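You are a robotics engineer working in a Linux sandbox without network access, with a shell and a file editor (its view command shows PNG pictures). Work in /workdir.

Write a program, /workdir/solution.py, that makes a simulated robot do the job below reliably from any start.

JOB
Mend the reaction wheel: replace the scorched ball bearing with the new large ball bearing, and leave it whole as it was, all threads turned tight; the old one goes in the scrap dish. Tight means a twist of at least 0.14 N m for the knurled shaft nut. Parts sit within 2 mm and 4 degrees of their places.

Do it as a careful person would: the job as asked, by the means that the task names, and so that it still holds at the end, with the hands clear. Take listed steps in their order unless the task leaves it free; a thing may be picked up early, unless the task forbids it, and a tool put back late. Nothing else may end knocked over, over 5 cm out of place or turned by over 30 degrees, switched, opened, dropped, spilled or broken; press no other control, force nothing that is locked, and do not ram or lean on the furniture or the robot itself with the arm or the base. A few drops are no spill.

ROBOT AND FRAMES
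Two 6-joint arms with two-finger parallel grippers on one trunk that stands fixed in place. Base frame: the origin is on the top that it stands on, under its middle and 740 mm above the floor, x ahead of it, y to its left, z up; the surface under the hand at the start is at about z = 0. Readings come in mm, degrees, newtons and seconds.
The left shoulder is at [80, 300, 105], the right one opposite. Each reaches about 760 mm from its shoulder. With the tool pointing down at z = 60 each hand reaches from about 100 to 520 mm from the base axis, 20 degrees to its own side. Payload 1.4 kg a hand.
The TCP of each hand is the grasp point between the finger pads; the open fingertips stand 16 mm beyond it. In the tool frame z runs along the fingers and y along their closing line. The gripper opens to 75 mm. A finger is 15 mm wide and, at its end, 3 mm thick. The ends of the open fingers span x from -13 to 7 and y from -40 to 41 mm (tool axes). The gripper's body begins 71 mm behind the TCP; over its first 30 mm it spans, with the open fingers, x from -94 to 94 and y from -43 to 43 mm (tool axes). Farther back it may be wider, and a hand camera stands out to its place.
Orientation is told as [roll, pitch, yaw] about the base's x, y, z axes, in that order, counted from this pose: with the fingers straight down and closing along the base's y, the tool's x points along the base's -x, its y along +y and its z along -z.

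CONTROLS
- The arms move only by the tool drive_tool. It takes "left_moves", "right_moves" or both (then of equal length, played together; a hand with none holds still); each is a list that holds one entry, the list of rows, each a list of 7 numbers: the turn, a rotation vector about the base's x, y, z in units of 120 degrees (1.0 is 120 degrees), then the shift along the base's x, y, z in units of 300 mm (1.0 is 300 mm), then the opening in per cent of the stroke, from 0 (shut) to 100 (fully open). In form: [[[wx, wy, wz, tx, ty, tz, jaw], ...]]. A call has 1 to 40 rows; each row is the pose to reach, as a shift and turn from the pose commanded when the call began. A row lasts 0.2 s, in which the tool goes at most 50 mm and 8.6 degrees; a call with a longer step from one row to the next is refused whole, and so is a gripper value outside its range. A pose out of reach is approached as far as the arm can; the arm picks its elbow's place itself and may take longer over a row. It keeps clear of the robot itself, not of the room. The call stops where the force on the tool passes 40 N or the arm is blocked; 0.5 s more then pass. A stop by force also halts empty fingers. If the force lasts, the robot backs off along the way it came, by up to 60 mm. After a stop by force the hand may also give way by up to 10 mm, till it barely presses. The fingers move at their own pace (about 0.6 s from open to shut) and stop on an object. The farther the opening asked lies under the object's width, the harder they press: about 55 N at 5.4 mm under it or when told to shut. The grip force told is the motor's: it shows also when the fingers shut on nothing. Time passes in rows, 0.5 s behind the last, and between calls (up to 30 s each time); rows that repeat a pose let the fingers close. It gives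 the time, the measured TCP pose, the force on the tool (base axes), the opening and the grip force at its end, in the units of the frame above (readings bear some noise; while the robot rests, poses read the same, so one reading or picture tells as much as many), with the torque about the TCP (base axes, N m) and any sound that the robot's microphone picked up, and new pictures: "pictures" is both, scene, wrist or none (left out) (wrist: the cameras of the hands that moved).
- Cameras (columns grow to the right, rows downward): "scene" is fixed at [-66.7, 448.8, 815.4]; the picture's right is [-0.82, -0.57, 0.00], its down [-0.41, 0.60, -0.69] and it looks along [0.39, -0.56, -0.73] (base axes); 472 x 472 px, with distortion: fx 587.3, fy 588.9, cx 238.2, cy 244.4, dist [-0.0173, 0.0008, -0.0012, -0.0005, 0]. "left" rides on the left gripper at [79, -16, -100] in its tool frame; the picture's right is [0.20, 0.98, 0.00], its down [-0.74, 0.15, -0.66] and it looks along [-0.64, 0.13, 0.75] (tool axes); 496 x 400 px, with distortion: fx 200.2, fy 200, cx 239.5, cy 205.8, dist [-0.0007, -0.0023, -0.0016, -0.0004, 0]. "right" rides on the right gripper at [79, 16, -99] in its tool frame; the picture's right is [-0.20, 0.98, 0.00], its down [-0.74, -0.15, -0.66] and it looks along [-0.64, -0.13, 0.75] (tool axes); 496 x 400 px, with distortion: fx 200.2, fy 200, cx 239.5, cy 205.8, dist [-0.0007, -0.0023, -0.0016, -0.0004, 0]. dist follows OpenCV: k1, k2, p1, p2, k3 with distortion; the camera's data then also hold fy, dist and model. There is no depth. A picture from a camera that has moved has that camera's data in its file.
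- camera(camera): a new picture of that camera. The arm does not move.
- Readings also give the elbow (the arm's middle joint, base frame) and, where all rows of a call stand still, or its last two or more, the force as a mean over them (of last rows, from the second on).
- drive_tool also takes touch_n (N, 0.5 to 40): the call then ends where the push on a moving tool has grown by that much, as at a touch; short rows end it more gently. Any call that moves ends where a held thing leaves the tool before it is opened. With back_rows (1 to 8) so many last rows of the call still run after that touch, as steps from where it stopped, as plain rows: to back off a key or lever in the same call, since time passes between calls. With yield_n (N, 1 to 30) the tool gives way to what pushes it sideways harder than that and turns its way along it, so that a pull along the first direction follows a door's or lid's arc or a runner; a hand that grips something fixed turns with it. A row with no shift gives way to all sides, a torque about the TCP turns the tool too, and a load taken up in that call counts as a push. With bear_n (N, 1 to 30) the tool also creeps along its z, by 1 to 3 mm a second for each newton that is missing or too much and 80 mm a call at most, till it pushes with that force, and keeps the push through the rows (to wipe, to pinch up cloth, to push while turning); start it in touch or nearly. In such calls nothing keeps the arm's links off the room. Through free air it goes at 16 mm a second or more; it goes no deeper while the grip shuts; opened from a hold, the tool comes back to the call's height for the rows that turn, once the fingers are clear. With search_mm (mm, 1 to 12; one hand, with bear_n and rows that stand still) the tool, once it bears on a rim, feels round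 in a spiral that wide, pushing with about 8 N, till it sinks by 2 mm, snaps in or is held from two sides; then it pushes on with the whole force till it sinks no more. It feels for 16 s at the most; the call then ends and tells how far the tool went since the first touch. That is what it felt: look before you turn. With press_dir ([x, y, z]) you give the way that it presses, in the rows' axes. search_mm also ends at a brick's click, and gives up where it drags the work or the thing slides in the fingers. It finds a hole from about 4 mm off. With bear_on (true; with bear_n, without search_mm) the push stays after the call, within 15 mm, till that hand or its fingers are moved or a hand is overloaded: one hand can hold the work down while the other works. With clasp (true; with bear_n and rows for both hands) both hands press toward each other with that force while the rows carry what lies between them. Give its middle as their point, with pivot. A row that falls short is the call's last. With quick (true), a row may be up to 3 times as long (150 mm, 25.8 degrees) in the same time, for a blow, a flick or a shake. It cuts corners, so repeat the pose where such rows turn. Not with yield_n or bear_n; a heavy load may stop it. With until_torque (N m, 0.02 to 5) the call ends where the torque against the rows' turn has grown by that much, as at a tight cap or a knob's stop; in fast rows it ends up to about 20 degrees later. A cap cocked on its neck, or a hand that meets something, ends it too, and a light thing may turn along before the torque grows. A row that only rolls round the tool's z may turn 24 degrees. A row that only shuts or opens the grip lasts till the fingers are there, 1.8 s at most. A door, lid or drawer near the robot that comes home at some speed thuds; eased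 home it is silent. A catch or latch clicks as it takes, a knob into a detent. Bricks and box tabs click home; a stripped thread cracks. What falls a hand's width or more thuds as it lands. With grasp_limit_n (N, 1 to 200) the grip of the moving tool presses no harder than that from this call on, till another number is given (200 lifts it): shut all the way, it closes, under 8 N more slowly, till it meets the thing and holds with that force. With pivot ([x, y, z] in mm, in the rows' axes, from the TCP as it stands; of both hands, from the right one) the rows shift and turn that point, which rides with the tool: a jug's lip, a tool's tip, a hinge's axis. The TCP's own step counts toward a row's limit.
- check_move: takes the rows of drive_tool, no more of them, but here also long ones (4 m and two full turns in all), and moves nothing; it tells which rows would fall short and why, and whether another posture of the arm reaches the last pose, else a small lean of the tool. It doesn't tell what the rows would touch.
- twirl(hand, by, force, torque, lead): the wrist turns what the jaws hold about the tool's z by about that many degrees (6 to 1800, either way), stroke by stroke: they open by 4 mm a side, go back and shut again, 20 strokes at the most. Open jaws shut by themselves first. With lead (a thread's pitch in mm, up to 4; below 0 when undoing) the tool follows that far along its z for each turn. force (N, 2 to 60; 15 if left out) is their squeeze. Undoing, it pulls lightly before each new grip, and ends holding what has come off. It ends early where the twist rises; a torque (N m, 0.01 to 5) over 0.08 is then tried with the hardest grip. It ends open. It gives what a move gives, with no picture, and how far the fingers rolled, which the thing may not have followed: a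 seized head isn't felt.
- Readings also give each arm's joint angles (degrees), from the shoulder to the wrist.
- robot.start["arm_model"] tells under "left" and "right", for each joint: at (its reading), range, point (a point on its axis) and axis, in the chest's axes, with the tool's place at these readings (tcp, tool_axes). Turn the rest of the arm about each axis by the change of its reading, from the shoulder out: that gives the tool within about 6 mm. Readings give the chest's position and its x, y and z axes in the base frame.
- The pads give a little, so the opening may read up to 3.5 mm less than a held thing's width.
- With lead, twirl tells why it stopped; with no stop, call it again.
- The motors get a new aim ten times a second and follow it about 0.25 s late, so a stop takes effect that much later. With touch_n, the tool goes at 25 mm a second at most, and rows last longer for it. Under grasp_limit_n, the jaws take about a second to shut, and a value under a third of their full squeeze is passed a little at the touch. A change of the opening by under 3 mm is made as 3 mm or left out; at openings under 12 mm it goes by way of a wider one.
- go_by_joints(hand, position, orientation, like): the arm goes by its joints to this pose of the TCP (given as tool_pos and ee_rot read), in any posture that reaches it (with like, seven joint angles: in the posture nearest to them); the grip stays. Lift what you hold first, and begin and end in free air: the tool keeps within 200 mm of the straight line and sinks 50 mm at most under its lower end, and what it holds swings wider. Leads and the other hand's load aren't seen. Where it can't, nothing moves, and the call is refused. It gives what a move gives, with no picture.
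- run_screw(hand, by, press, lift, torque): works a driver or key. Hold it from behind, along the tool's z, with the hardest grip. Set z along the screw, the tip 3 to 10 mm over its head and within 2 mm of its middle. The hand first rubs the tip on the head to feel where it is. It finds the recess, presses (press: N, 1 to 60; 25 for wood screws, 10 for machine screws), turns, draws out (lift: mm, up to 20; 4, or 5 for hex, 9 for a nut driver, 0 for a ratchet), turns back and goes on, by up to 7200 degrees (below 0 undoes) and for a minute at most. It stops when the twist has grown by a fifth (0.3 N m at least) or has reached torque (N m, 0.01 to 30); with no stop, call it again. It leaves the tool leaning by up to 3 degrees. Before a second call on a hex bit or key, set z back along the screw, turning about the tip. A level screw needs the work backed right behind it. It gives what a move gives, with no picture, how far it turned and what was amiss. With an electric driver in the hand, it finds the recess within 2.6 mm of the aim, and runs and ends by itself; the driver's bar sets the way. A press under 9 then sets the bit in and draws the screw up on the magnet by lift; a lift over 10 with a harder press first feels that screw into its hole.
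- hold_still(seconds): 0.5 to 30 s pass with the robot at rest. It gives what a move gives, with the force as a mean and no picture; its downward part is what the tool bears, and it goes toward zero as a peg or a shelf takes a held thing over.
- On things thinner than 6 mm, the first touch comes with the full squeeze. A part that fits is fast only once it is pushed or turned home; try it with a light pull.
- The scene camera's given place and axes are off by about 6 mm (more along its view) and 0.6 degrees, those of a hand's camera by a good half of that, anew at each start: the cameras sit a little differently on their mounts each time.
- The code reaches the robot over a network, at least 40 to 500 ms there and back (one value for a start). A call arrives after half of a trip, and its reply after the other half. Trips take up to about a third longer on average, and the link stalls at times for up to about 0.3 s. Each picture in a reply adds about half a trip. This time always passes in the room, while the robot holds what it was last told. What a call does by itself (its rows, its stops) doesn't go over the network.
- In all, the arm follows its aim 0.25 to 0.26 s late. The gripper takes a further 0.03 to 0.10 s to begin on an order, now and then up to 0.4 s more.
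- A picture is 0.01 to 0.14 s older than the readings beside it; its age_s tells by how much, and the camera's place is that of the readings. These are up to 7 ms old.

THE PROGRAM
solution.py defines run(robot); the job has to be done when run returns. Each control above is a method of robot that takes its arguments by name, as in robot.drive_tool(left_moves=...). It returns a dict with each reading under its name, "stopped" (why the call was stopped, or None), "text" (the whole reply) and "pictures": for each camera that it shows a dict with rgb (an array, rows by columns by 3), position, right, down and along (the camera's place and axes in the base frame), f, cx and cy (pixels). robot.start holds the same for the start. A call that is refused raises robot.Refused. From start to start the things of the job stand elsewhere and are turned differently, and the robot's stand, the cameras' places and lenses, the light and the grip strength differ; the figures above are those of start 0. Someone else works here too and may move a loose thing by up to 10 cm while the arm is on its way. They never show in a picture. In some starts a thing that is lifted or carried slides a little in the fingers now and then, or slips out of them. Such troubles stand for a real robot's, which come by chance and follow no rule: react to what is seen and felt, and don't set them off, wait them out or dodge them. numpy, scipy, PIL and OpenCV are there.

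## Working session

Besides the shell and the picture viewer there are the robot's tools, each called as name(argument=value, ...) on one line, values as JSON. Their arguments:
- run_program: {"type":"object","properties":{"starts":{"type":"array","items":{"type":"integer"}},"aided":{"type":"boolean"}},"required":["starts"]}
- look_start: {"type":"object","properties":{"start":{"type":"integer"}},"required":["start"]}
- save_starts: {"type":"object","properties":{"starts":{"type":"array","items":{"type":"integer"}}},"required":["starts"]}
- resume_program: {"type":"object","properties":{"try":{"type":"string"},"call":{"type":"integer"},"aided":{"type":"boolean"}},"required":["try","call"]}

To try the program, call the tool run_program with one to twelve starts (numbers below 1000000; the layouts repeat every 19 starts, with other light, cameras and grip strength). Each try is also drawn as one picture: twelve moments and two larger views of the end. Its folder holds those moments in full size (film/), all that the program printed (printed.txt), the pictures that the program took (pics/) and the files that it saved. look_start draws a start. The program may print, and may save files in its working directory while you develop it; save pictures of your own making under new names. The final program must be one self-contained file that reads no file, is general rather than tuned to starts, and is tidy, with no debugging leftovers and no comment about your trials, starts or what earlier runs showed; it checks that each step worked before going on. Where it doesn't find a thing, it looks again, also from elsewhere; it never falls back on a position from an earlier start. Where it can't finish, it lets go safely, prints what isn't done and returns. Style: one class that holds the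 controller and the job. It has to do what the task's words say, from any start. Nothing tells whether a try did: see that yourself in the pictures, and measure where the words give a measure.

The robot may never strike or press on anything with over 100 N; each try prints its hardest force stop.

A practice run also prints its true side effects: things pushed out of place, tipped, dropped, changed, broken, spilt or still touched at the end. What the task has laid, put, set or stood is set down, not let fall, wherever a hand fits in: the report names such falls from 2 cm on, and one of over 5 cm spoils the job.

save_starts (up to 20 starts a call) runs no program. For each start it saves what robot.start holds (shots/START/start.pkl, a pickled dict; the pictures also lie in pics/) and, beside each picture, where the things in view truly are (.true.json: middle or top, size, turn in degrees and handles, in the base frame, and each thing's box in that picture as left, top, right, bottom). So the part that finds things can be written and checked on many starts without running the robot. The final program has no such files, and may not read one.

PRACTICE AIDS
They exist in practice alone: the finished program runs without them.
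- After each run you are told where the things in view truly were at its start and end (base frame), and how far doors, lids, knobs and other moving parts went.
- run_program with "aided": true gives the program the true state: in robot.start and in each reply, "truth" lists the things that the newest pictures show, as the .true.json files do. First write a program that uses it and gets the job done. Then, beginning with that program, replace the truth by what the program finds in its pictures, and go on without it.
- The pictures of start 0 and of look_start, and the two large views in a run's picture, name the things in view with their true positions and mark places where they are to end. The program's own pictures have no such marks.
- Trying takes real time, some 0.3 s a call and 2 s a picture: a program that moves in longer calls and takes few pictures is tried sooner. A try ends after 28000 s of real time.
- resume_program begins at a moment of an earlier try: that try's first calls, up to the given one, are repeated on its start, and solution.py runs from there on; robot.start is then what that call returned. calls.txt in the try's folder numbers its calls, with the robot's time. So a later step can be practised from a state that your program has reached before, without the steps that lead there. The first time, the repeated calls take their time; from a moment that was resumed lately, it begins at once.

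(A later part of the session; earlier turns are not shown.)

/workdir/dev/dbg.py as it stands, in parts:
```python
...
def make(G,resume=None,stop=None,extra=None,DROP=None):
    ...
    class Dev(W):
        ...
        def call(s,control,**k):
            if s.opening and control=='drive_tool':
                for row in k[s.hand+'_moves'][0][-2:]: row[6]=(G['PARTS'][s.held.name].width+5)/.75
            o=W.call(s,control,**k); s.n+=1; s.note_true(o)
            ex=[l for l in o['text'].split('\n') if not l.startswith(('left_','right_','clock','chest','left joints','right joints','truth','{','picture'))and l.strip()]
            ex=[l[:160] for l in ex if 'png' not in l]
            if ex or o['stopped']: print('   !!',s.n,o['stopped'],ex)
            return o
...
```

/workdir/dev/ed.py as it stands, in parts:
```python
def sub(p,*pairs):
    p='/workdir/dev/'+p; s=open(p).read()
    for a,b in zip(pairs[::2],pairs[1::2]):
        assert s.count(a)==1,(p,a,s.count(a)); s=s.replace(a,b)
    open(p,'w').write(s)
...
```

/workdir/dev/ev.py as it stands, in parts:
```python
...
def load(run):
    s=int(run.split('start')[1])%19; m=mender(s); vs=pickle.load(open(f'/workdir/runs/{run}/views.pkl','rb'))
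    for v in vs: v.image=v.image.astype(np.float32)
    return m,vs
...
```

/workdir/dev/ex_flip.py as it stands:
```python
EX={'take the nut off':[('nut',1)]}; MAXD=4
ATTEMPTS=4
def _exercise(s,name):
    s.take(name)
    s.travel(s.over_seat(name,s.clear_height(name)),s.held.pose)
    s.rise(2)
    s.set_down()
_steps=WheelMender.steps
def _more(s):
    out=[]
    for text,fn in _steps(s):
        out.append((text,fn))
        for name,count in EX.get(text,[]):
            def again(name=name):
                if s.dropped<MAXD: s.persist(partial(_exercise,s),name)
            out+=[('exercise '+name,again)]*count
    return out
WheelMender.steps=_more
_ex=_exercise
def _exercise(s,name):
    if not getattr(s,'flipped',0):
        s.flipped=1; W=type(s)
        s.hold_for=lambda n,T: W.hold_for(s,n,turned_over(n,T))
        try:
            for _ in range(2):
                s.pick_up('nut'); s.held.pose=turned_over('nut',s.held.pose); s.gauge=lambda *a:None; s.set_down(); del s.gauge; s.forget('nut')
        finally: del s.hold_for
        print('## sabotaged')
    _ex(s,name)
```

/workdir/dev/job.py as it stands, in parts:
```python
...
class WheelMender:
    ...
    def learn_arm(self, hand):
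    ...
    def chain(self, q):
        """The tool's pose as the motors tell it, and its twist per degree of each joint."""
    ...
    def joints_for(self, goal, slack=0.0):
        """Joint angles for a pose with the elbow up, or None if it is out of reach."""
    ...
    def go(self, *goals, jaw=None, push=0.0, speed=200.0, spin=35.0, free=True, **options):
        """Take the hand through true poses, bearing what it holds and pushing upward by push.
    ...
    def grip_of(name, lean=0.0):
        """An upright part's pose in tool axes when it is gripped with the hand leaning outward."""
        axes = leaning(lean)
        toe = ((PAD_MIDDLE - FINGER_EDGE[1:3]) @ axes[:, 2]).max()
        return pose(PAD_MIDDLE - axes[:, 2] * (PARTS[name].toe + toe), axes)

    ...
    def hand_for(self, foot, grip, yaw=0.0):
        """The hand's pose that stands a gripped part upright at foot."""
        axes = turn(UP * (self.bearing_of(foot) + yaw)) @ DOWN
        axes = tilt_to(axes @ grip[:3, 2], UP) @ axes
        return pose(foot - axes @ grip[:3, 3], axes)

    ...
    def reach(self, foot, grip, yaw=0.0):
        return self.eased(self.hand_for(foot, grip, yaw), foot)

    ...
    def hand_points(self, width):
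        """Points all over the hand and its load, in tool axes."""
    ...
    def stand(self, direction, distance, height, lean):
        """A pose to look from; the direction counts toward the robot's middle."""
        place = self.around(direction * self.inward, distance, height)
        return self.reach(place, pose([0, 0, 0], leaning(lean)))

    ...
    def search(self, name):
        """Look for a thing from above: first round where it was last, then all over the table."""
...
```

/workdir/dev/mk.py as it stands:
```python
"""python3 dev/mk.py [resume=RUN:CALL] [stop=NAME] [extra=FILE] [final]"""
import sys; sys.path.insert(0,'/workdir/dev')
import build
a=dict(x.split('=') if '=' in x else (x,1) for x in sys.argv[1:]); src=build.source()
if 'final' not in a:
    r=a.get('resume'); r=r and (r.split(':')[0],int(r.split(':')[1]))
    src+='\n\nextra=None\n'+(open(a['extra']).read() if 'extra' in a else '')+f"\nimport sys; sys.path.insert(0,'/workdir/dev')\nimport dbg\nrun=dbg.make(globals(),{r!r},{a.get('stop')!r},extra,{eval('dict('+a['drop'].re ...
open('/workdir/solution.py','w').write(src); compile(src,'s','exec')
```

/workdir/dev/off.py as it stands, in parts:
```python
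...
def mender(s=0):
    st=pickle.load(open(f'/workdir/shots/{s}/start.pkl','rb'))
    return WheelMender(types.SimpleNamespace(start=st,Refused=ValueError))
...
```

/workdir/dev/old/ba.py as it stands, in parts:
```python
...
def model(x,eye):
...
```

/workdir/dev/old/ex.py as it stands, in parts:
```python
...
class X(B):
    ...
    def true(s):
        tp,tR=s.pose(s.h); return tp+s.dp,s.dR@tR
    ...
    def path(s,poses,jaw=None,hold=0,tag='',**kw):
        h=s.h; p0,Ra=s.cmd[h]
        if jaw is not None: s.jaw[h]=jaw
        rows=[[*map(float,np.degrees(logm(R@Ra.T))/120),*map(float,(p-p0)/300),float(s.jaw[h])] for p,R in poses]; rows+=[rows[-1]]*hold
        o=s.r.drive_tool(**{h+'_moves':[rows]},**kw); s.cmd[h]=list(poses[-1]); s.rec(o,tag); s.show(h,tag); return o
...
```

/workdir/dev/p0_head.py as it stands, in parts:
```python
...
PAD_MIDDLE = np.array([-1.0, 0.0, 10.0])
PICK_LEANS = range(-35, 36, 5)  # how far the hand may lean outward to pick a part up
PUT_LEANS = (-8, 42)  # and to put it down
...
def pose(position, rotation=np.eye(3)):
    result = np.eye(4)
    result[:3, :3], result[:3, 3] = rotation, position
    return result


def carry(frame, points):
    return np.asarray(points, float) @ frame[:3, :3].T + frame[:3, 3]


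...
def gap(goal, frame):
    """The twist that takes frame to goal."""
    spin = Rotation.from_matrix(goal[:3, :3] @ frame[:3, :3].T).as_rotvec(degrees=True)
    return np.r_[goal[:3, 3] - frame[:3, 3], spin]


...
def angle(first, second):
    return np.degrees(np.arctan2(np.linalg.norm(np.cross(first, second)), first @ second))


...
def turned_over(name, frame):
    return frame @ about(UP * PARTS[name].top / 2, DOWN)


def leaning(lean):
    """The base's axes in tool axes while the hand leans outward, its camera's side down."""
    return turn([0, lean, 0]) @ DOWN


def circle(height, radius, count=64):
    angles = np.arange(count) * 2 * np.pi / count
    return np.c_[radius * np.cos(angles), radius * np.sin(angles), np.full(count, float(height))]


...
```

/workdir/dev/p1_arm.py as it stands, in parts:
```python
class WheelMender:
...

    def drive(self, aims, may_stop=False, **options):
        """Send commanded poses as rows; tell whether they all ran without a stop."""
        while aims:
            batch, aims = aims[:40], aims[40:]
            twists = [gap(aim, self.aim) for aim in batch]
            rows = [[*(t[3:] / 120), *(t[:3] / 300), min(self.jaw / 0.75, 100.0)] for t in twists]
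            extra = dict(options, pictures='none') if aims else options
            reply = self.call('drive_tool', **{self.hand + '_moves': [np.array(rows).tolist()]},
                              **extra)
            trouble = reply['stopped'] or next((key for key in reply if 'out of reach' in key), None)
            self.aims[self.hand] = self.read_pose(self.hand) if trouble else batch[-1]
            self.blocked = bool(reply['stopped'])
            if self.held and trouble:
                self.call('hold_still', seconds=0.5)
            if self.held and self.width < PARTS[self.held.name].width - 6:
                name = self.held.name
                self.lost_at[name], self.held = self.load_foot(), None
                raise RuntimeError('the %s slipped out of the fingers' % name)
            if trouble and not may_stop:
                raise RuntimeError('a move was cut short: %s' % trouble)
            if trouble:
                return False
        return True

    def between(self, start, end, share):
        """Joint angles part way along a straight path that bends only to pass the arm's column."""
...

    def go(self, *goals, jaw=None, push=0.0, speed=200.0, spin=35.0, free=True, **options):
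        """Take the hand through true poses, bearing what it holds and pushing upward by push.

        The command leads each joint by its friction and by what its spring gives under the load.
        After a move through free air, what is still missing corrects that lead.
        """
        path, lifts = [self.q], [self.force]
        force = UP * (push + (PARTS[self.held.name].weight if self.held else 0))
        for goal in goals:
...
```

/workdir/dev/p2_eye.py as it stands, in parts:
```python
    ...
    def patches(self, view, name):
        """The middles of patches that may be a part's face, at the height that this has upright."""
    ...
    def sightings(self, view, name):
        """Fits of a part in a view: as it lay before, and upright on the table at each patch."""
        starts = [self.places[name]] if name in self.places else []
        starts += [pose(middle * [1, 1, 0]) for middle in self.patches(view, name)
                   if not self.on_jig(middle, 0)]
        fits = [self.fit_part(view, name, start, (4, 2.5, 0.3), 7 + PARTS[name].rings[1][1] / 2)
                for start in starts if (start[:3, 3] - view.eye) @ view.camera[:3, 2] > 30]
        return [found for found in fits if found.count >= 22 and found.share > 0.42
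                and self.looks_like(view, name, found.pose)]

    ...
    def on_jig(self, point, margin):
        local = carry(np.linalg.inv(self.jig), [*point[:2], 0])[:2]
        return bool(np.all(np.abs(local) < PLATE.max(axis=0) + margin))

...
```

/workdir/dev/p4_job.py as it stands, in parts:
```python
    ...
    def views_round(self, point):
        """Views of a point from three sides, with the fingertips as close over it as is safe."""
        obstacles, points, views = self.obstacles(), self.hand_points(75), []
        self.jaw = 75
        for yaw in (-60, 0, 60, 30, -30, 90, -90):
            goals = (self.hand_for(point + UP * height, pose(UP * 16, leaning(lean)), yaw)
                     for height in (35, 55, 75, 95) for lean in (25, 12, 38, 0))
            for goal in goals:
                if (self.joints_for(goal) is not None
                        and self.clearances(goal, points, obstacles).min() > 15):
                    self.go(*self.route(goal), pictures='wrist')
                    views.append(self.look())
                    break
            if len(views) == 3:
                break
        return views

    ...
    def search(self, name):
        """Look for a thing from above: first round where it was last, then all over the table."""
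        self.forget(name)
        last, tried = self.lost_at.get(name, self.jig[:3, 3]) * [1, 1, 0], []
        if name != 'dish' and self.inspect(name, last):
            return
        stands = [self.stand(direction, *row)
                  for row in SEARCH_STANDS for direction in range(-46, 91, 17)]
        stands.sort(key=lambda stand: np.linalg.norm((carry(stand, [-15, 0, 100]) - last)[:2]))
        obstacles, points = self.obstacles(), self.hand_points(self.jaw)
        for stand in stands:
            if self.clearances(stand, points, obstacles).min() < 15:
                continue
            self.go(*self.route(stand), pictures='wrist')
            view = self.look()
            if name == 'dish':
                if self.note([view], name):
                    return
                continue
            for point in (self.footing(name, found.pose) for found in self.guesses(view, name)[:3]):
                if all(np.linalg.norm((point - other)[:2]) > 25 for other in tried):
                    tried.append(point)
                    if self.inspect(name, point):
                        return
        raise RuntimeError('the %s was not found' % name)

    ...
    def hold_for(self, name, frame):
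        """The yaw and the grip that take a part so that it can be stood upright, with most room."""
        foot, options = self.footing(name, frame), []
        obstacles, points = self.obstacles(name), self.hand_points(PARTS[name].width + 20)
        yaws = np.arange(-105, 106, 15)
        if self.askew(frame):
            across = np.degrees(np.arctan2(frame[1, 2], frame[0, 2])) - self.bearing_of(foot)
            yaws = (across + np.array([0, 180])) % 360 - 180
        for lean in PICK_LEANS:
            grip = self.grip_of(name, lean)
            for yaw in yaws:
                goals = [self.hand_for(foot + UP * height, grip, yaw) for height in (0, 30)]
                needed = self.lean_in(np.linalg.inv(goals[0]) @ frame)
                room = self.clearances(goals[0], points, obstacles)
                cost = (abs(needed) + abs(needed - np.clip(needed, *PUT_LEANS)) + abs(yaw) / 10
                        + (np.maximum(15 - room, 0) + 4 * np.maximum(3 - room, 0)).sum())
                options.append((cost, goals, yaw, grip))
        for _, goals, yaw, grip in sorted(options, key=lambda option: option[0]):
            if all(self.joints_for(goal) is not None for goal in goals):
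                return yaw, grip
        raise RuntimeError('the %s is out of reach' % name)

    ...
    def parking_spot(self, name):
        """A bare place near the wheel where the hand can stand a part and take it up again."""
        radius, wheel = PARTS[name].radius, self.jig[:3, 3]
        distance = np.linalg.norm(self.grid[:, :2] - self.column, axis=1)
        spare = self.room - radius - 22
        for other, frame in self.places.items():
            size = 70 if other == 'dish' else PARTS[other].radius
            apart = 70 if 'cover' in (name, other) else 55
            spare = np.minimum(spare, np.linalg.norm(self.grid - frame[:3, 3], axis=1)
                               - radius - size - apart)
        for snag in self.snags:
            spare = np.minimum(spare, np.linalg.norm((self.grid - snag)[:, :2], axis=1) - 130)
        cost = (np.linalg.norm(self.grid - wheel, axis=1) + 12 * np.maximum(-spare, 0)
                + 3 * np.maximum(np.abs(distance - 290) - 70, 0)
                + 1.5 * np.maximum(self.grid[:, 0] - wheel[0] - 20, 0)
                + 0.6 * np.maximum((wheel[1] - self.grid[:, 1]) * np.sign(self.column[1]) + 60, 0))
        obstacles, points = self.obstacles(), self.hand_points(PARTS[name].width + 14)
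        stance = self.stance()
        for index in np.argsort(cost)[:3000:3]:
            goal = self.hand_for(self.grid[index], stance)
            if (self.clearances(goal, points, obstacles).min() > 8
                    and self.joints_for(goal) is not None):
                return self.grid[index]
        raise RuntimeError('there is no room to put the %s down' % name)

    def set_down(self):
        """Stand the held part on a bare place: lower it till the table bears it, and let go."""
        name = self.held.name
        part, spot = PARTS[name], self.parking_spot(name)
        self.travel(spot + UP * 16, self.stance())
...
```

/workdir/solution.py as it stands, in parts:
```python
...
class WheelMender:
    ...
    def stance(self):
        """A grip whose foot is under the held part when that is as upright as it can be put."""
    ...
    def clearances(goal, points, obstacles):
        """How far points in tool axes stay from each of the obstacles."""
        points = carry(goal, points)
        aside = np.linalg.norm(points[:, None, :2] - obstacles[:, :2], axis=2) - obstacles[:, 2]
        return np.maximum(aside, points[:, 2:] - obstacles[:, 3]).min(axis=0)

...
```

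```bash
cd /workdir; cat dev/off.py dev/ev.py dev/ed.py dev/build.py
```

```text
import sys,pickle,types,copy; sys.path.insert(0,'/workdir/dev')
import build; open('/workdir/dev/job.py','w').write(build.source())
from job import *
np.set_printoptions(precision=2,suppress=True,linewidth=200)
def mender(s=0):
    st=pickle.load(open(f'/workdir/shots/{s}/start.pkl','rb'))
    return WheelMender(types.SimpleNamespace(start=st,Refused=ValueError))
def feed(m,o):
    m.now.update(o); m.now['pictures']=dict(o['pictures']); m.read_joints(); return m.snap()
def draw(m,v,items,scale=2,crop=None,blind=True):
    im=(np.clip(v.image*.6,0,1)**(1/2.2)*255).astype(np.uint8)
    if blind: im[(v.blind>0)&(cv2.erode(v.blind,np.ones((3,3)))==0)]=(0,200,200)
    im=cv2.resize(im,None,fx=scale,fy=scale,interpolation=cv2.INTER_CUBIC)
    for T,o in items:
        P,u,n=m.trace(v,T,o if callable(o) else (lambda e:m.part_outline(o,e)))
        for a,b in zip(u,n):
            a=(a+.5)*scale-.5; cv2.line(im,tuple(a.round().astype(int).tolist()),tuple((a+4*b).round().astype(int).tolist()),(0,255,0),1); cv2.circle(im,tuple(a.round().astype(int).tolist()),1,(255,0,0),-1)
    if crop is not None:
        c,h=crop; c=((m.project(v,c)+.5)*scale).astype(int); im=np.pad(im,((h,h),(h,h),(0,0)))[max(c[1],0):max(c[1],0)+2*h,max(c[0],0):max(c[0],0)+2*h]
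    return im[::-1,::-1]
def sheet(ims,cols,out='/tmp/a.png'):
    h=max(i.shape[0] for i in ims); w=max(i.shape[1] for i in ims); W=np.zeros((h*((len(ims)+cols-1)//cols),w*cols,3),np.uint8)
    for k,i in enumerate(ims): W[h*(k//cols):h*(k//cols)+i.shape[0],w*(k%cols):w*(k%cols)+i.shape[1]]=i
    cv2.imwrite(out,W[...,::-1])
"""detector evaluation on saved views: python3 dev/ev.py RUN... """
import sys,time; sys.path.insert(0,'/workdir/dev')
from off import *
NAMES={'cover':'wheel cover','nut':'knurled shaft nut','flywheel':'flywheel','small bearing':'small ball bearing','old bearing':'scorched ball bearing','new bearing':'large ball bearing','dish':'scrap dish'}
def load(run):
    s=int(run.split('start')[1])%19; m=mender(s); vs=pickle.load(open(f'/workdir/runs/{run}/views.pkl','rb'))
    for v in vs: v.image=v.image.astype(np.float32)
    return m,vs
def setup(m,v):
    m.error[18:]=[*v.jig[:2,3],gap(v.jig,np.eye(4))[5]]; m.mount=v.mount; m.stack=dict(v.stack)
def truth(v,name):
    t=v.true.get(NAMES[name]); o=v.true.get('wheel0')
    if not t or not o: return None
    return np.r_[v.jig[:2,3]+np.array(t['centre'][:2])-o['centre'][:2],t['foot_top_z'][0]]
if __name__=='__main__':
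  for run in sys.argv[1:]:
    m,vs=load(run); print(run,len(vs),list(vs[-1].true))
    for k,v in enumerate(vs):
        setup(m,v)
        out=[]
        for name in ['cover','nut','flywheel','small bearing','old bearing','new bearing']:
            t=truth(v,name)
            for f in m.sightings(v,name):
                e=np.linalg.norm(f.pose[:2,3]-t[:2]) if t is not None else 999
                if f.good or e<20: out.append(f"{name[:7]}:{'T' if e<20 else 'F!'}{'' if e<20 else np.round(f.pose[:2,3]-v.jig[:2,3])} {f.count}/{f.share:.2f} d{np.linalg.norm(f.pose[:3,3]-v.eye):.0f} z{f.pose[2,3]:.0f}")
        print(k,v.n,' | '.join(out))
def sub(p,*pairs):
    p='/workdir/dev/'+p; s=open(p).read()
    for a,b in zip(pairs[::2],pairs[1::2]):
        assert s.count(a)==1,(p,a,s.count(a)); s=s.replace(a,b)
    open(p,'w').write(s)
def cut(p,start,end,new):
    p='/workdir/dev/'+p; s=open(p).read(); assert s.count(start)==1,(start,s.count(start))
    a=s.index(start); b=s.index(end,a+1) if end else len(s); open(p,'w').write(s[:a]+new+s[b:])
import glob
def source(): return ''.join(open(f).read() for f in sorted(glob.glob('/workdir/dev/p[0-9]_*.py')))
if __name__=='__main__': open('/workdir/dev/job.py','w').write(source())
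```

```bash
cd /workdir/dev; cp -r /workdir/dev/p[0-9]_*.py /tmp/ 2>/dev/null; mkdir -p bak5; cp p[0-9]_*.py bak5/
cat > ex_chk.py <<'EOF'
def extra(m):
    import pickle
    rng=np.random.default_rng(0); out=[]
    m.learn_arm('right'); m.go(m.stand(-48, 227, 185, 10)); m.learn_arm('left')
    m.go(m.reach(np.array([250,150,120.]),pose([0,0,0],leaning(0))))
    k=0
    while len(out)<700:
        if len(out)<450: p=np.array([rng.uniform(20,220),rng.uniform(-120,200),rng.choice([0,0,30,60])])
        else: p=np.array([rng.uniform(60,300),rng.uniform(100,500),rng.choice([0,0,30,60])])
        lean=rng.choice([-35,-20,0,20,42]); yaw=rng.uniform(-105,105)
        g=m.hand_for(p,m.grip_of('nut',lean),yaw); q=m.joints_for(g)
        if q is None: continue
        t=gap(m.chain(q)[0],m.aim)
        row=[*(t[3:]/120),*(t[:3]/300),60.]
        try: o=m.robot.check_move(left_moves=[[list(map(float,row))]])
        except m.robot.Refused as e: o={'text':'REFUSED '+str(e)}
        out.append((p,lean,yaw,q,g,o['text']))
        if k<12: print('##',p.round(),lean,round(yaw),{a:b for a,b in o.items() if a!='text'}); k+=1
    pickle.dump(out,open('chk.pkl','wb'))
extra.only=1
EOF
python3 mk.py extra=ex_chk.py
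```

```text
(no output)
```

run_program(starts=[0], aided=true)

```text
start 0: the program ran to its end; ended at 346 s after 702 calls; force stops 0; side effects: none; picture: runs/023_start0/film.png
truly, at the start (base frame, mm): large ball bearing middle [182.0, -40.0, 5.0], turned 69.0 degrees; wheel cover middle [270.0, 80.0, 61.0], turned -90.0 degrees; scrap dish inside top [320.0, -210.0, 4.0], turned -90.0 degrees; scrap dish middle [320.0, -210.0, 11.0], turned -90.0 degrees; leaflet middle [584.0, -38.0, 133.0], turned -91.0 degrees
truly, at the end (base frame, mm): large ball bearing middle [182.0, -40.0, 5.0], turned 69.0 degrees; wheel cover middle [270.0, 80.0, 61.0], turned -90.0 degrees; scrap dish inside top [320.0, -210.0, 4.0], turned -90.0 degrees; metal wrist band middle [197.0, -720.0, 30.0], turned -90.0 degrees; scrap dish middle [320.0, -210.0, 11.0], turned -90.0 degrees; leaflet middle [584.0, -38.0, 133.0], turned -91.0 degrees; wrist band tester test button middle [347.0, -835.0, 83.0], slid to -0.0 (shut 0.0, open 5.0); metal wrist band middle [197.0, -862.0, 30.0], turned -60.0 degrees
truly, parts that move: wrist band tester test button slides from 0 (shut) to 5 (open) mm: -0 at the start, -0 to -0 on the way, -0 at the end
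34.   0.] -35 -102 {'stopped': None, 'left hand would fall short': "row 1 (row 1: the arm would meet the robot's body; short by 71.0 mm and 42.0 degrees; no clear posture reaches the last po
## [183. 172.  30.] 20 48 {'stopped': None, 'every row is in reach': '', 'truth': [{'name': 'large ball bearing', 'centre': [182.0, -40.0, 5.0], 'size': [32.0, 32.0, 10.0], 'yaw': 69.0, 'tilt': 0, 'fo
## [ 191. -109.   60.] 20 -68 {'stopped': None, 'every row is in reach': '', 'truth': [{'name': 'large ball bearing', 'centre': [182.0, -40.0, 5.0], 'size': [32.0, 32.0, 10.0], 'yaw': 69.0, 'tilt': 0,
## [193.  53.   0.] -20 -16 {'stopped': None, 'every row is in reach': '', 'truth': [{'name': 'large ball bearing', 'centre': [182.0, -40.0, 5.0], 'size': [32.0, 32.0, 10.0], 'yaw': 69.0, 'tilt': 0, '
## [ 26. -80.   0.] 20 31 {'stopped': None, 'left hand would fall short': "row 1 (row 1: the arm would meet the robot's body; short by 82.0 mm and 8.0 degrees; no clear posture reaches the last pose f
## [157.  88.  60.] 20 -23 {'stopped': None, 'every row is in reach': '', 'truth': [{'name': 'large ball bearing', 'centre': [182.0, -40.0, 5.0], 'size': [32.0, 32.0, 10.0], 'yaw': 69.0, 'tilt': 0, 'f
## [ 47. 111.  60.] 0 -40 {'stopped': None, 'every row is in reach': '', 'truth': [{'name': 'large ball bearing', 'centre': [182.0, -40.0, 5.0], 'size': [32.0, 32.0, 10.0], 'yaw': 69.0, 'tilt': 0, 'fo
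## [117. 165.   0.] 42 -30 {'stopped': None, 'left hand would fall short': "row 1 (row 1: the arm would meet the robot's body; short by 79.0 mm and 34.0 degrees; no clear posture reaches the last pose
## [134. -17.  30.] 0 -34 {'stopped': None, 'every row is in reach': '', 'truth': [{'name': 'large ball bearing', 'centre': [182.0, -40.0, 5.0], 'size': [32.0, 32.0, 10.0], 'yaw': 69.0, 'tilt': 0, 'fo
## [ 98. 165.   0.] -20 26 {'stopped': None, 'every row is in reach': '', 'truth': [{'name': 'large ball bearing', 'centre': [182.0, -40.0, 5.0], 'size': [32.0, 32.0, 10.0], 'yaw': 69.0, 'tilt': 0, 'f
## [ 37. 146.   0.] 20 -55 {'stopped': None, 'left hand would fall short': "row 1 (row 1: the arm would meet the robot's body; short by 51.0 mm and 26.0 degrees; no clear posture reaches the last pose
## [ 195. -101.   30.] -20 -73 {'stopped': None, 'every row is in reach': '', 'truth': [{'name': 'large ball bearing', 'centre': [182.0, -40.0, 5.0], 'size': [32.0, 32.0, 10.0], 'yaw': 69.0, 'tilt': 0
   TRUTH large bal [-88 -120] z0 tilt0 | wheel cov [0 0] z18 tilt0 | scrap dis [50 -290] z0 tilt0
```

```bash
cd /workdir/dev; cat > /tmp/c1.py <<'EOF'
import sys; sys.path.insert(0,'/workdir/dev')
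from off import *
import re,collections
m=mender(0); D=pickle.load(open('/workdir/runs/023_start0/chk.pkl','rb'))
print(collections.Counter(re.sub(r'[-\d.]+','N',t.split('\n')[0])[:260] for *_,t in D).most_common(20))
print(m.model['left']); print(m.limits)
pts=m.hand_points(45)
R=[]
for p,lean,yaw,q,g,t in D:
    bad='fall short' in t
    P=carry(g,pts); d=np.linalg.norm(P[:,:2],axis=1); dc=np.linalg.norm(P[:,:2]-m.column,axis=1)
    i=d.argmin()
    s=re.search(r'short by ([\d.]+) mm and ([\d.]+)',t)
    R.append((d.min(),dc.min(),bad,lean,round(yaw),p.round(),P[i].round(),pts[i],s and s.groups(),'no clear' in t))
for r in sorted(R,key=lambda r:r[0]):
    if r[1]>150 and 35<r[0]<125 and r[2]: print('%.0f %.0f'%r[:2],*r[2:])
for lo in range(0,200,10):
    x=[r[2] for r in R if r[1]>150 and lo<=r[0]<lo+10]; y=[r[2] for r in R if r[0]>130 and lo<=r[1]<lo+10]
    print(lo,'mast',sum(x),len(x),'column',sum(y),len(y))
EOF
python3 /tmp/c1.py
```

```text
[('every row is in reach', 458), ("left hand would fall short: row N (row N: the arm would meet the robot's body; short by N mm and N degrees; no clear posture reaches the last pose from here; it does with the tool turned by [N, N, N] degrees about the base axes)", 109), ("left hand would fall short: row N (row N: the arm would meet the robot's body; short by N mm and N degrees; no clear posture reaches the last pose from here)", 109), ("left hand would fall short: row N (row N: the arm would meet the robot's body; short by N mm and N degrees; another posture of the arm reaches the last pose)", 24)]
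{'at': [0.62, 25.35, 0.01, 76.48, 78.91, 89.53, 0.69], 'range': [[-148.0, 173.0], [-88.0, 118.0], [0.0, 0.0], [2.0, 175.0], [-88.0, 88.0], [2.0, 178.0], [-118.0, 118.0]], 'point': [[60.0, 300.0, -40.9], [80.0, 299.8, 0.0], [80.0, 299.8, 0.0], [193.0, 298.5, 238.6], [445.1, 295.8, 247.1], [483.7, 295.4, 172.6], [443.7, 295.6, 137.8]], 'axis': [[0.0, 0.0, -1.0], [0.0108, 0.9999, 0.0], [0.0, 0.0, 0.0], [0.0108, 0.9999, 0.0], [0.0108, 0.9999, 0.0], [0.9999, -0.0108, -0.0129], [0.013, 0.008, 0.9999]], 'slides': [False, False, False, False, False, False, False], 'tcp': [398.0, 294.5, 7.4], 'tool_axes': [[-0.9999, -0.0012, 0.013], [-0.0013, 1.0, -0.008], [-0.013, -0.008, -0.9999]]}
[[-145.5  170.5]
 [ -85.5  115.5]
 [   4.5  172.5]
 [ -85.5   85.5]
 [   4.5  175.5]
 [-115.5  115.5]]
35 249 True 42 -58 [ 72. -43.   0.] [ 31. -16. 131.] [-94. -45. -66.] ('27.0', '11.0') True
35 275 True 42 -95 [ 51. -25.   0.] [ 35.  -1. 131.] [-94.  -22.5 -66. ] ('11.0', '6.0') True
37 192 True 20 -5 [ 86. -41.   0.] [36. -9. 74.] [  7.  -50.5 -60. ] ('26.0', '5.0') True
40 238 True 20 -49 [ 81. -46.   0.] [ 22. -34.  98.] [-63.  -50.5 -60. ] ('26.0', '9.0') True
41 163 True 42 60 [89. 60.  0.] [21. 35. 59.] [  7.  -50.5 -60. ] ('12.0', '2.0') True
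41 228 True 42 -22 [  49. -103.    0.] [ 38. -15.  88.] [  5. -45. -97.] ('60.0', '15.0') True
43 173 True -35 -50 [147.  91.   0.] [ 37. -21. 149.] [ -44.5  -45.  -190. ] ('13.0', '7.0') True
44 286 True 20 -64 [ 84. -60.   0.] [ 29. -33.  98.] [-63.  -50.5 -60. ] ('11.0', '4.0') True
50 162 True -35 -94 [30. 90. 30.] [-14.  48. 102.] [  7.   50.5 -60. ] ('99.0', '63.0') True
64 320 True -35 -79 [149. -52.  30.] [ 45. -46.  62.] [-63.  -50.5 -60. ] ('17.0', '9.0') True
65 169 True -20 -41 [145.  69.   0.] [ 62. -20.  49.] [-94. -45. -66.] ('6.0', '3.0') True
66 364 True -20 -76 [  35. -112.   30.] [ 10. -65. 108.] [  7.  -50.5 -60. ] ('16.0', '6.0') True
68 345 True 0 -65 [  35. -114.    0.] [ 23. -64.  78.] [  7.  -50.5 -60. ] ('82.0', '28.0') False
69 347 True -20 -90 [134. -90.   0.] [ 14. -68.  49.] [-94. -45. -66.] ('23.0', '10.0') True
0 mast 42 48 column 18 18
10 mast 22 26 column 8 8
20 mast 9 16 column 11 11
30 mast 6 18 column 14 16
40 mast 5 13 column 11 19
50 mast 0 19 column 6 13
60 mast 5 33 column 7 19
70 mast 0 6 column 1 15
80 mast 0 7 column 4 15
90 mast 0 12 column 5 18
100 mast 0 14 column 1 14
110 mast 0 16 column 1 17
120 mast 0 4 column 2 14
130 mast 0 11 column 0 15
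140 mast 0 8 column 2 13
150 mast 0 7 column 0 20
160 mast 0 6 column 0 10
170 mast 0 2 column 0 12
180 mast 0 4 column 0 11
190 mast 0 3 column 0 9
```

```bash
cd /workdir/dev; cat > /tmp/c2.py <<'EOF'
import sys; sys.path.insert(0,'/workdir/dev')
from ev import *
m,vs=load('022_start0')
last=None
for v in vs:
    t=v.true.get('large ball bearing'); k=(t['centre'],t['yaw'])
    if k!=last: print(v.n,k); last=k
EOF
python3 /tmp/c2.py; grep -i -n "mov\|else" /workdir/runs/022_start0/calls.txt | head; sed -n 60,70p /workdir/runs/022_start0/calls.txt | cut -c1-200; ls /workdir/runs/022_start0
```

```text
6 ([182.0, -40.0, 5.0], 69.0)
70 ([184.0, -40.0, 5.0], 69.0)
60 170.3 s drive_tool
61 171.7 s drive_tool
62 173.3 s drive_tool
63 178.8 s drive_tool
64 181.2 s drive_tool
65 182.5 s drive_tool
66 184.2 s drive_tool
67 185.6 s drive_tool
68 187.4 s drive_tool
69 190.4 s drive_tool
70 194.0 s drive_tool
calls.txt
ck_0.pkl
ck_17.pkl
ck_6.pkl
ck_62.pkl
ck_65.pkl
ck_67.pkl
ck_69.pkl
ck_81.pkl
film
film.png
joints.txt
log.txt
pics
printed.txt
solution.py
views.pkl
```

```bash
cd /workdir/runs/022_start0; ls film pics | head -60; cat printed.txt | head -20
```

```text
film:
00_0s.png
01_12s.png
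02_39s.png
03_53s.png
04_67s.png
05_89s.png
06_101s.png
07_130s.png
08_149s.png
09_170s.png
10_206s.png
11_221s.png

pics:
000_left.json
000_left.png
000_right.json
000_right.png
000_scene.json
000_scene.png
002_left.json
002_left.png
004_left.json
004_left.png
005_left.json
005_left.png
007_left.json
007_left.png
008_left.json
008_left.png
009_left.json
009_left.png
011_left.json
011_left.png
012_left.json
012_left.png
013_left.json
013_left.png
018_left.json
018_left.png
022_left.json
022_left.png
024_left.json
024_left.png
025_left.json
025_left.png
026_left.json
026_left.png
028_left.json
028_left.png
029_left.json
029_left.png
030_left.json
030_left.png
034_left.json
034_left.png
036_left.json
036_left.png
040_left.json
## hold nut yaw -45 lean -35
Trying again, as a move was cut short: left hand out of reach, approached as far as the arm can.
Trying again, as a move was cut short: left hand out of reach, approached as far as the arm can.
The wheel is mended.
   TRUTH large bal [-86 -120] z0 tilt0 | wheel cov [19 174] z0 tilt0 | scrap dis [50 -290] z0 tilt0 | flywheel [0 0] z27 tilt0 | small bal [0 0] z54 tilt0 | knurled s [-115 7] z0 tilt0
```

View /workdir/runs/022_start0/film.png

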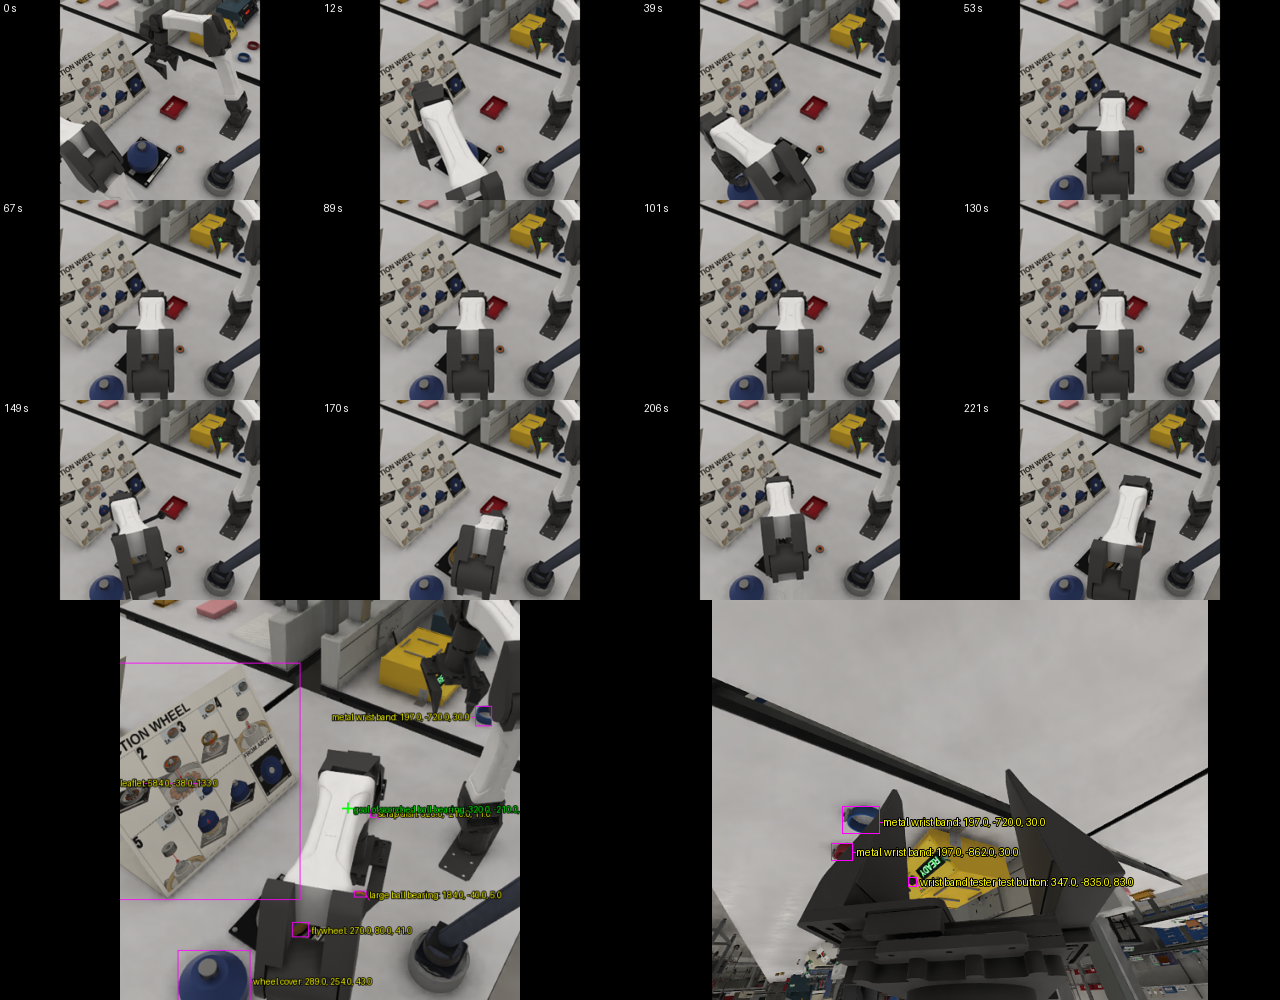

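```bash
cd /workdir/dev; cat > /tmp/e1.py <<'EOF'
import sys; sys.path.insert(0,'/workdir/dev')
from ed import *
sub('p0_head.py',"PICK_LEANS = range(-35, 36, 5)","PICK_LEANS = range(-40, 36, 5)")
sub('p1_arm.py','''    def drive(self, aims, may_stop=False, **options):
''','''    def moves(self, aims):
        twists = [gap(aim, self.aim) for aim in aims]
        rows = [[*(t[3:] / 120), *(t[:3] / 300), min(self.jaw / 0.75, 100.0)] for t in twists]
        return {self.hand + '_moves': [np.array(rows).tolist()]}

    def drive(self, aims, may_stop=False, **options):
''','''            twists = [gap(aim, self.aim) for aim in batch]
            rows = [[*(t[3:] / 120), *(t[:3] / 300), min(self.jaw / 0.75, 100.0)] for t in twists]
            extra = dict(options, pictures='none') if aims else options
            reply = self.call('drive_tool', **{self.hand + '_moves': [np.array(rows).tolist()]},
                              **extra)
''','''            extra = dict(options, pictures='none') if aims else options
            reply = self.call('drive_tool', **self.moves(batch), **extra)
''','''    def go(self, *goals''','''    def is_free(self, goal):
        """Whether the arm can get to a pose, and a little way round it, clear of the robot."""
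        end = self.joints_for(goal)
        if end is None:
            return False
        aims = [self.chain(self.between(self.q, end, share))[0] for share in (0.3, 0.7, 1)]
        aims += [pose(shift) @ aims[-1] for shift in circle(0, 8, 5)]
        return 'would meet' not in self.call('check_move', **self.moves(aims))['text']

    def go(self, *goals''')
sub('p2_eye.py','''        """Fits of a part in a view: as it lay before, and upright on the table at each patch."""
        starts = [self.places[name]] if name in self.places else []
        starts += [pose(middle * [1, 1, 0]) for middle in self.patches(view, name)
                   if not self.on_jig(middle, 0)]
''','''        """Fits of a part in a view: as it lay before, and flat on the table at each patch."""
        starts = [self.places[name]] if name in self.places else []
        flat = turned_over(name, np.eye(4)) if starts and starts[0][2, 2] < 0 else np.eye(4)
        starts += [pose(middle * [1, 1, 0]) @ flat for middle in self.patches(view, name)
                   if not self.on_jig(middle, 0)]
''')
sub('p4_job.py','''                if (self.joints_for(goal) is not None
                        and self.clearances(goal, points, obstacles).min() > 15):
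''','''                if self.clearances(goal, points, obstacles).min() > 15 and self.is_free(goal):
''','''            if self.clearances(stand, points, obstacles).min() < 15:
''','''            if self.clearances(stand, points, obstacles).min() < 15 or not self.is_free(stand):
''','''            if all(self.joints_for(goal) is not None for goal in goals):
''','''            if self.joints_for(goals[1]) is not None and self.is_free(goals[0]):
''','''        stance = self.stance()
        for index in np.argsort(cost)[:3000:3]:
            goal = self.hand_for(self.grid[index], stance)
            if (self.clearances(goal, points, obstacles).min() > 8
                    and self.joints_for(goal) is not None):
                return self.grid[index]
''','''        stance = self.stance()
        stays_over = angle(self.held.pose[:3, 2], stance[:3, 2]) > 108

        def has_room(spot, grip, yaw):
            goal = self.hand_for(spot, grip, yaw)
            return self.clearances(goal, points, obstacles).min() > 8 and self.is_free(goal)

        for spot in self.grid[np.argsort(cost)[:3000:3]]:
            if has_room(spot, stance, 0) and (not stays_over or any(
                    has_room(spot, self.grip_of(name, -38), yaw) for yaw in (-75, 75))):
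                return spot
''')
sub('dbg.py',"'truth','{','picture'))","'truth','{','picture','every row'))")
EOF
python3 /tmp/e1.py; cat ex_flip.py | head -3; python3 mk.py extra=ex_flip.py "stop=take the flywheel off"; grep -n "MAXD\|EX=" /workdir/solution.py | head; tail -3 /workdir/runs/022_start0/solution.py
```

```text
EX={'take the nut off':[('nut',1)]}; MAXD=4
ATTEMPTS=4
def _exercise(s,name):
1641:EX={'take the nut off':[('nut',1)]}; MAXD=4
1655:                if s.dropped<MAXD: s.persist(partial(_exercise,s),name)
import sys; sys.path.insert(0,'/workdir/dev')
import dbg
run=dbg.make(globals(),None,'take the flywheel off',extra,{'nut': 0, 'max': 4})
```

run_program(starts=[0,14], aided=true)

```text
start 0: the program ran to its end; ended at 402 s after 239 calls; force stops 0; side effects: none; picture: runs/024_start0/film.png
truly, at the start (base frame, mm): large ball bearing middle [182.0, -40.0, 5.0], turned 69.0 degrees; wheel cover middle [270.0, 80.0, 61.0], turned -90.0 degrees; scrap dish inside top [320.0, -210.0, 4.0], turned -90.0 degrees; scrap dish middle [320.0, -210.0, 11.0], turned -90.0 degrees; leaflet middle [584.0, -38.0, 133.0], turned -91.0 degrees
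truly, at the end (base frame, mm): 
truly, parts that move: wrist band tester test button slides from 0 (shut) to 5 (open) mm: -0 at the start, -0 to -0 on the way, -0 at the end
## hold nut yaw -15 lean -35
## inspect nut 82-88 at [-127 -42] est [-132 -43 16] tilt 88 true [-130 -41 14] tilt 90
## hold nut yaw -2 lean -25
## sabotaged
## inspect nut 108-114 at [-132 -46] est [-130 -47 8] tilt 179 true [-128 -47 12] tilt 159
## hold nut yaw -15 lean -25
## inspect nut 212-218 at [78 300] est [94 311 5] tilt 179 true [85 301 16] tilt 116
## hold nut yaw 60 lean -40
Trying again, as the nut is no longer under the hand.
== recover: checkpoint 221 t=364 bia
   TRUTH large bal [-88 -120] z0 tilt0 | wheel cov [15 168] z0 tilt0 | scrap dis [50 -290] z0 tilt0 | flywheel [0 0] z27 tilt0 | small bal [0 0] z54 tilt0 | knurled s [85 301] z-5 tilt116
## hold nut yaw 60 lean -40
Trying again, as the nut is no longer under the hand.
== recover: checkpoint 226 t=374 bia
   TRUTH large bal [-88 -120] z0 tilt0 | wheel cov [15 168] z0 tilt0 | scrap dis [50 -290] z0 tilt0 | flywheel [0 0] z27 tilt0 | small bal [0 0] z54 tilt0 | knurled s [85 301] z-5 tilt116
## hold nut yaw 60 lean -40
Trying again, as the nut is no longer under the hand.
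== recover: checkpoint 232 t=386 bia
   TRUTH large bal [-88 -120] z0 tilt0 | wheel cov [15 168] z0 tilt0 | scrap dis [50 -290] z0 tilt0 | flywheel [0 0] z27 tilt0 | small bal [0 0] z54 tilt0 | knurled s [85 301] z-5 tilt116
## hold nut yaw 75 lean -40
Stopped, as the nut is no longer under the hand. Not done: exercise nut.
   TRUTH large bal [-88 -120] z0 tilt0 | wheel cov [15 168] z0 tilt0 | scrap dis [50 -290] z0 tilt0 | flywheel [0 0] z27 tilt0 | small bal [0 0] z54 tilt0 | knurled s [85 301] z-5 tilt116

start 14: the program ran to its end; ended at 357 s after 175 calls; force stops 0; side effects: none; picture: runs/024_start14/film.png
truly, at the start (base frame, mm): large ball bearing middle [86.0, 70.0, 5.0], turned 171.0 degrees; wheel cover middle [220.0, 130.0, 61.0], turned -90.0 degrees; scrap dish inside top [257.0, -41.0, 4.0], turned -104.0 degrees; leaflet middle [438.0, 131.0, 133.0], turned -93.0 degrees; scrap dish middle [257.0, -41.0, 11.0], turned -104.0 degrees
truly, at the end (base frame, mm): large ball bearing middle [86.0, 70.0, 5.0], turned 171.0 degrees; flywheel middle [220.0, 130.0, 41.0], turned -90.0 degrees; small ball bearing middle [220.0, 130.0, 59.0], turned -90.0 degrees; knurled shaft nut middle [234.0, 259.0, 7.0], turned -101.0 degrees; wheel cover middle [268.0, 390.0, 43.0], turned -24.0 degrees; scrap dish inside top [257.0, -41.0, 4.0], turned -104.0 degrees; leaflet middle [438.0, 131.0, 133.0], turned -93.0 degrees; metal wrist band middle [147.0, -670.0, 30.0], turned -90.0 degrees; scrap dish middle [257.0, -41.0, 11.0], turned -104.0 degrees; metal wrist band middle [147.0, -812.0, 30.0], turned -60.0 degrees
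truly, parts that move: wrist band tester test button slides from 0 (shut) to 5 (open) mm: -0 at the start, -0 to -0 on the way, -0 at the end
## hold nut yaw -45 lean 35
## inspect nut 101-107 at [-51 361] est [-53 354 9] tilt 1 true [-51 349 7] tilt 0
## hold nut yaw 60 lean -40
## sabotaged
## inspect nut 121-127 at [87 123] est [85 125 14] tilt 88 true [86 124 14] tilt 90
## hold nut yaw -1 lean 35
## inspect nut 139-145 at [16 129] est [26 129 8] tilt 0 true [26 128 7] tilt 0
Trying again, as the nut slipped out of the fingers.
== recover: checkpoint 152 t=303 bia
   TRUTH large bal [-134 -60] z0 tilt0 | wheel cov [48 260] z0 tilt0 | scrap dis [37 -171] z0 tilt0 | flywheel [0 0] z27 tilt0 | small bal [0 0] z54 tilt0 | knurled s [28 126] z0 tilt0
## inspect nut 155-161 at [30 127] est [28 127 8] tilt 0 true [28 126 7] tilt 0
The wheel is mended.
   TRUTH large bal [-134 -60] z0 tilt0 | wheel cov [48 260] z0 tilt0 | scrap dis [37 -171] z0 tilt0 | flywheel [0 0] z27 tilt0 | small bal [0 0] z54 tilt0 | knurled s [14 129] z0 tilt0
```

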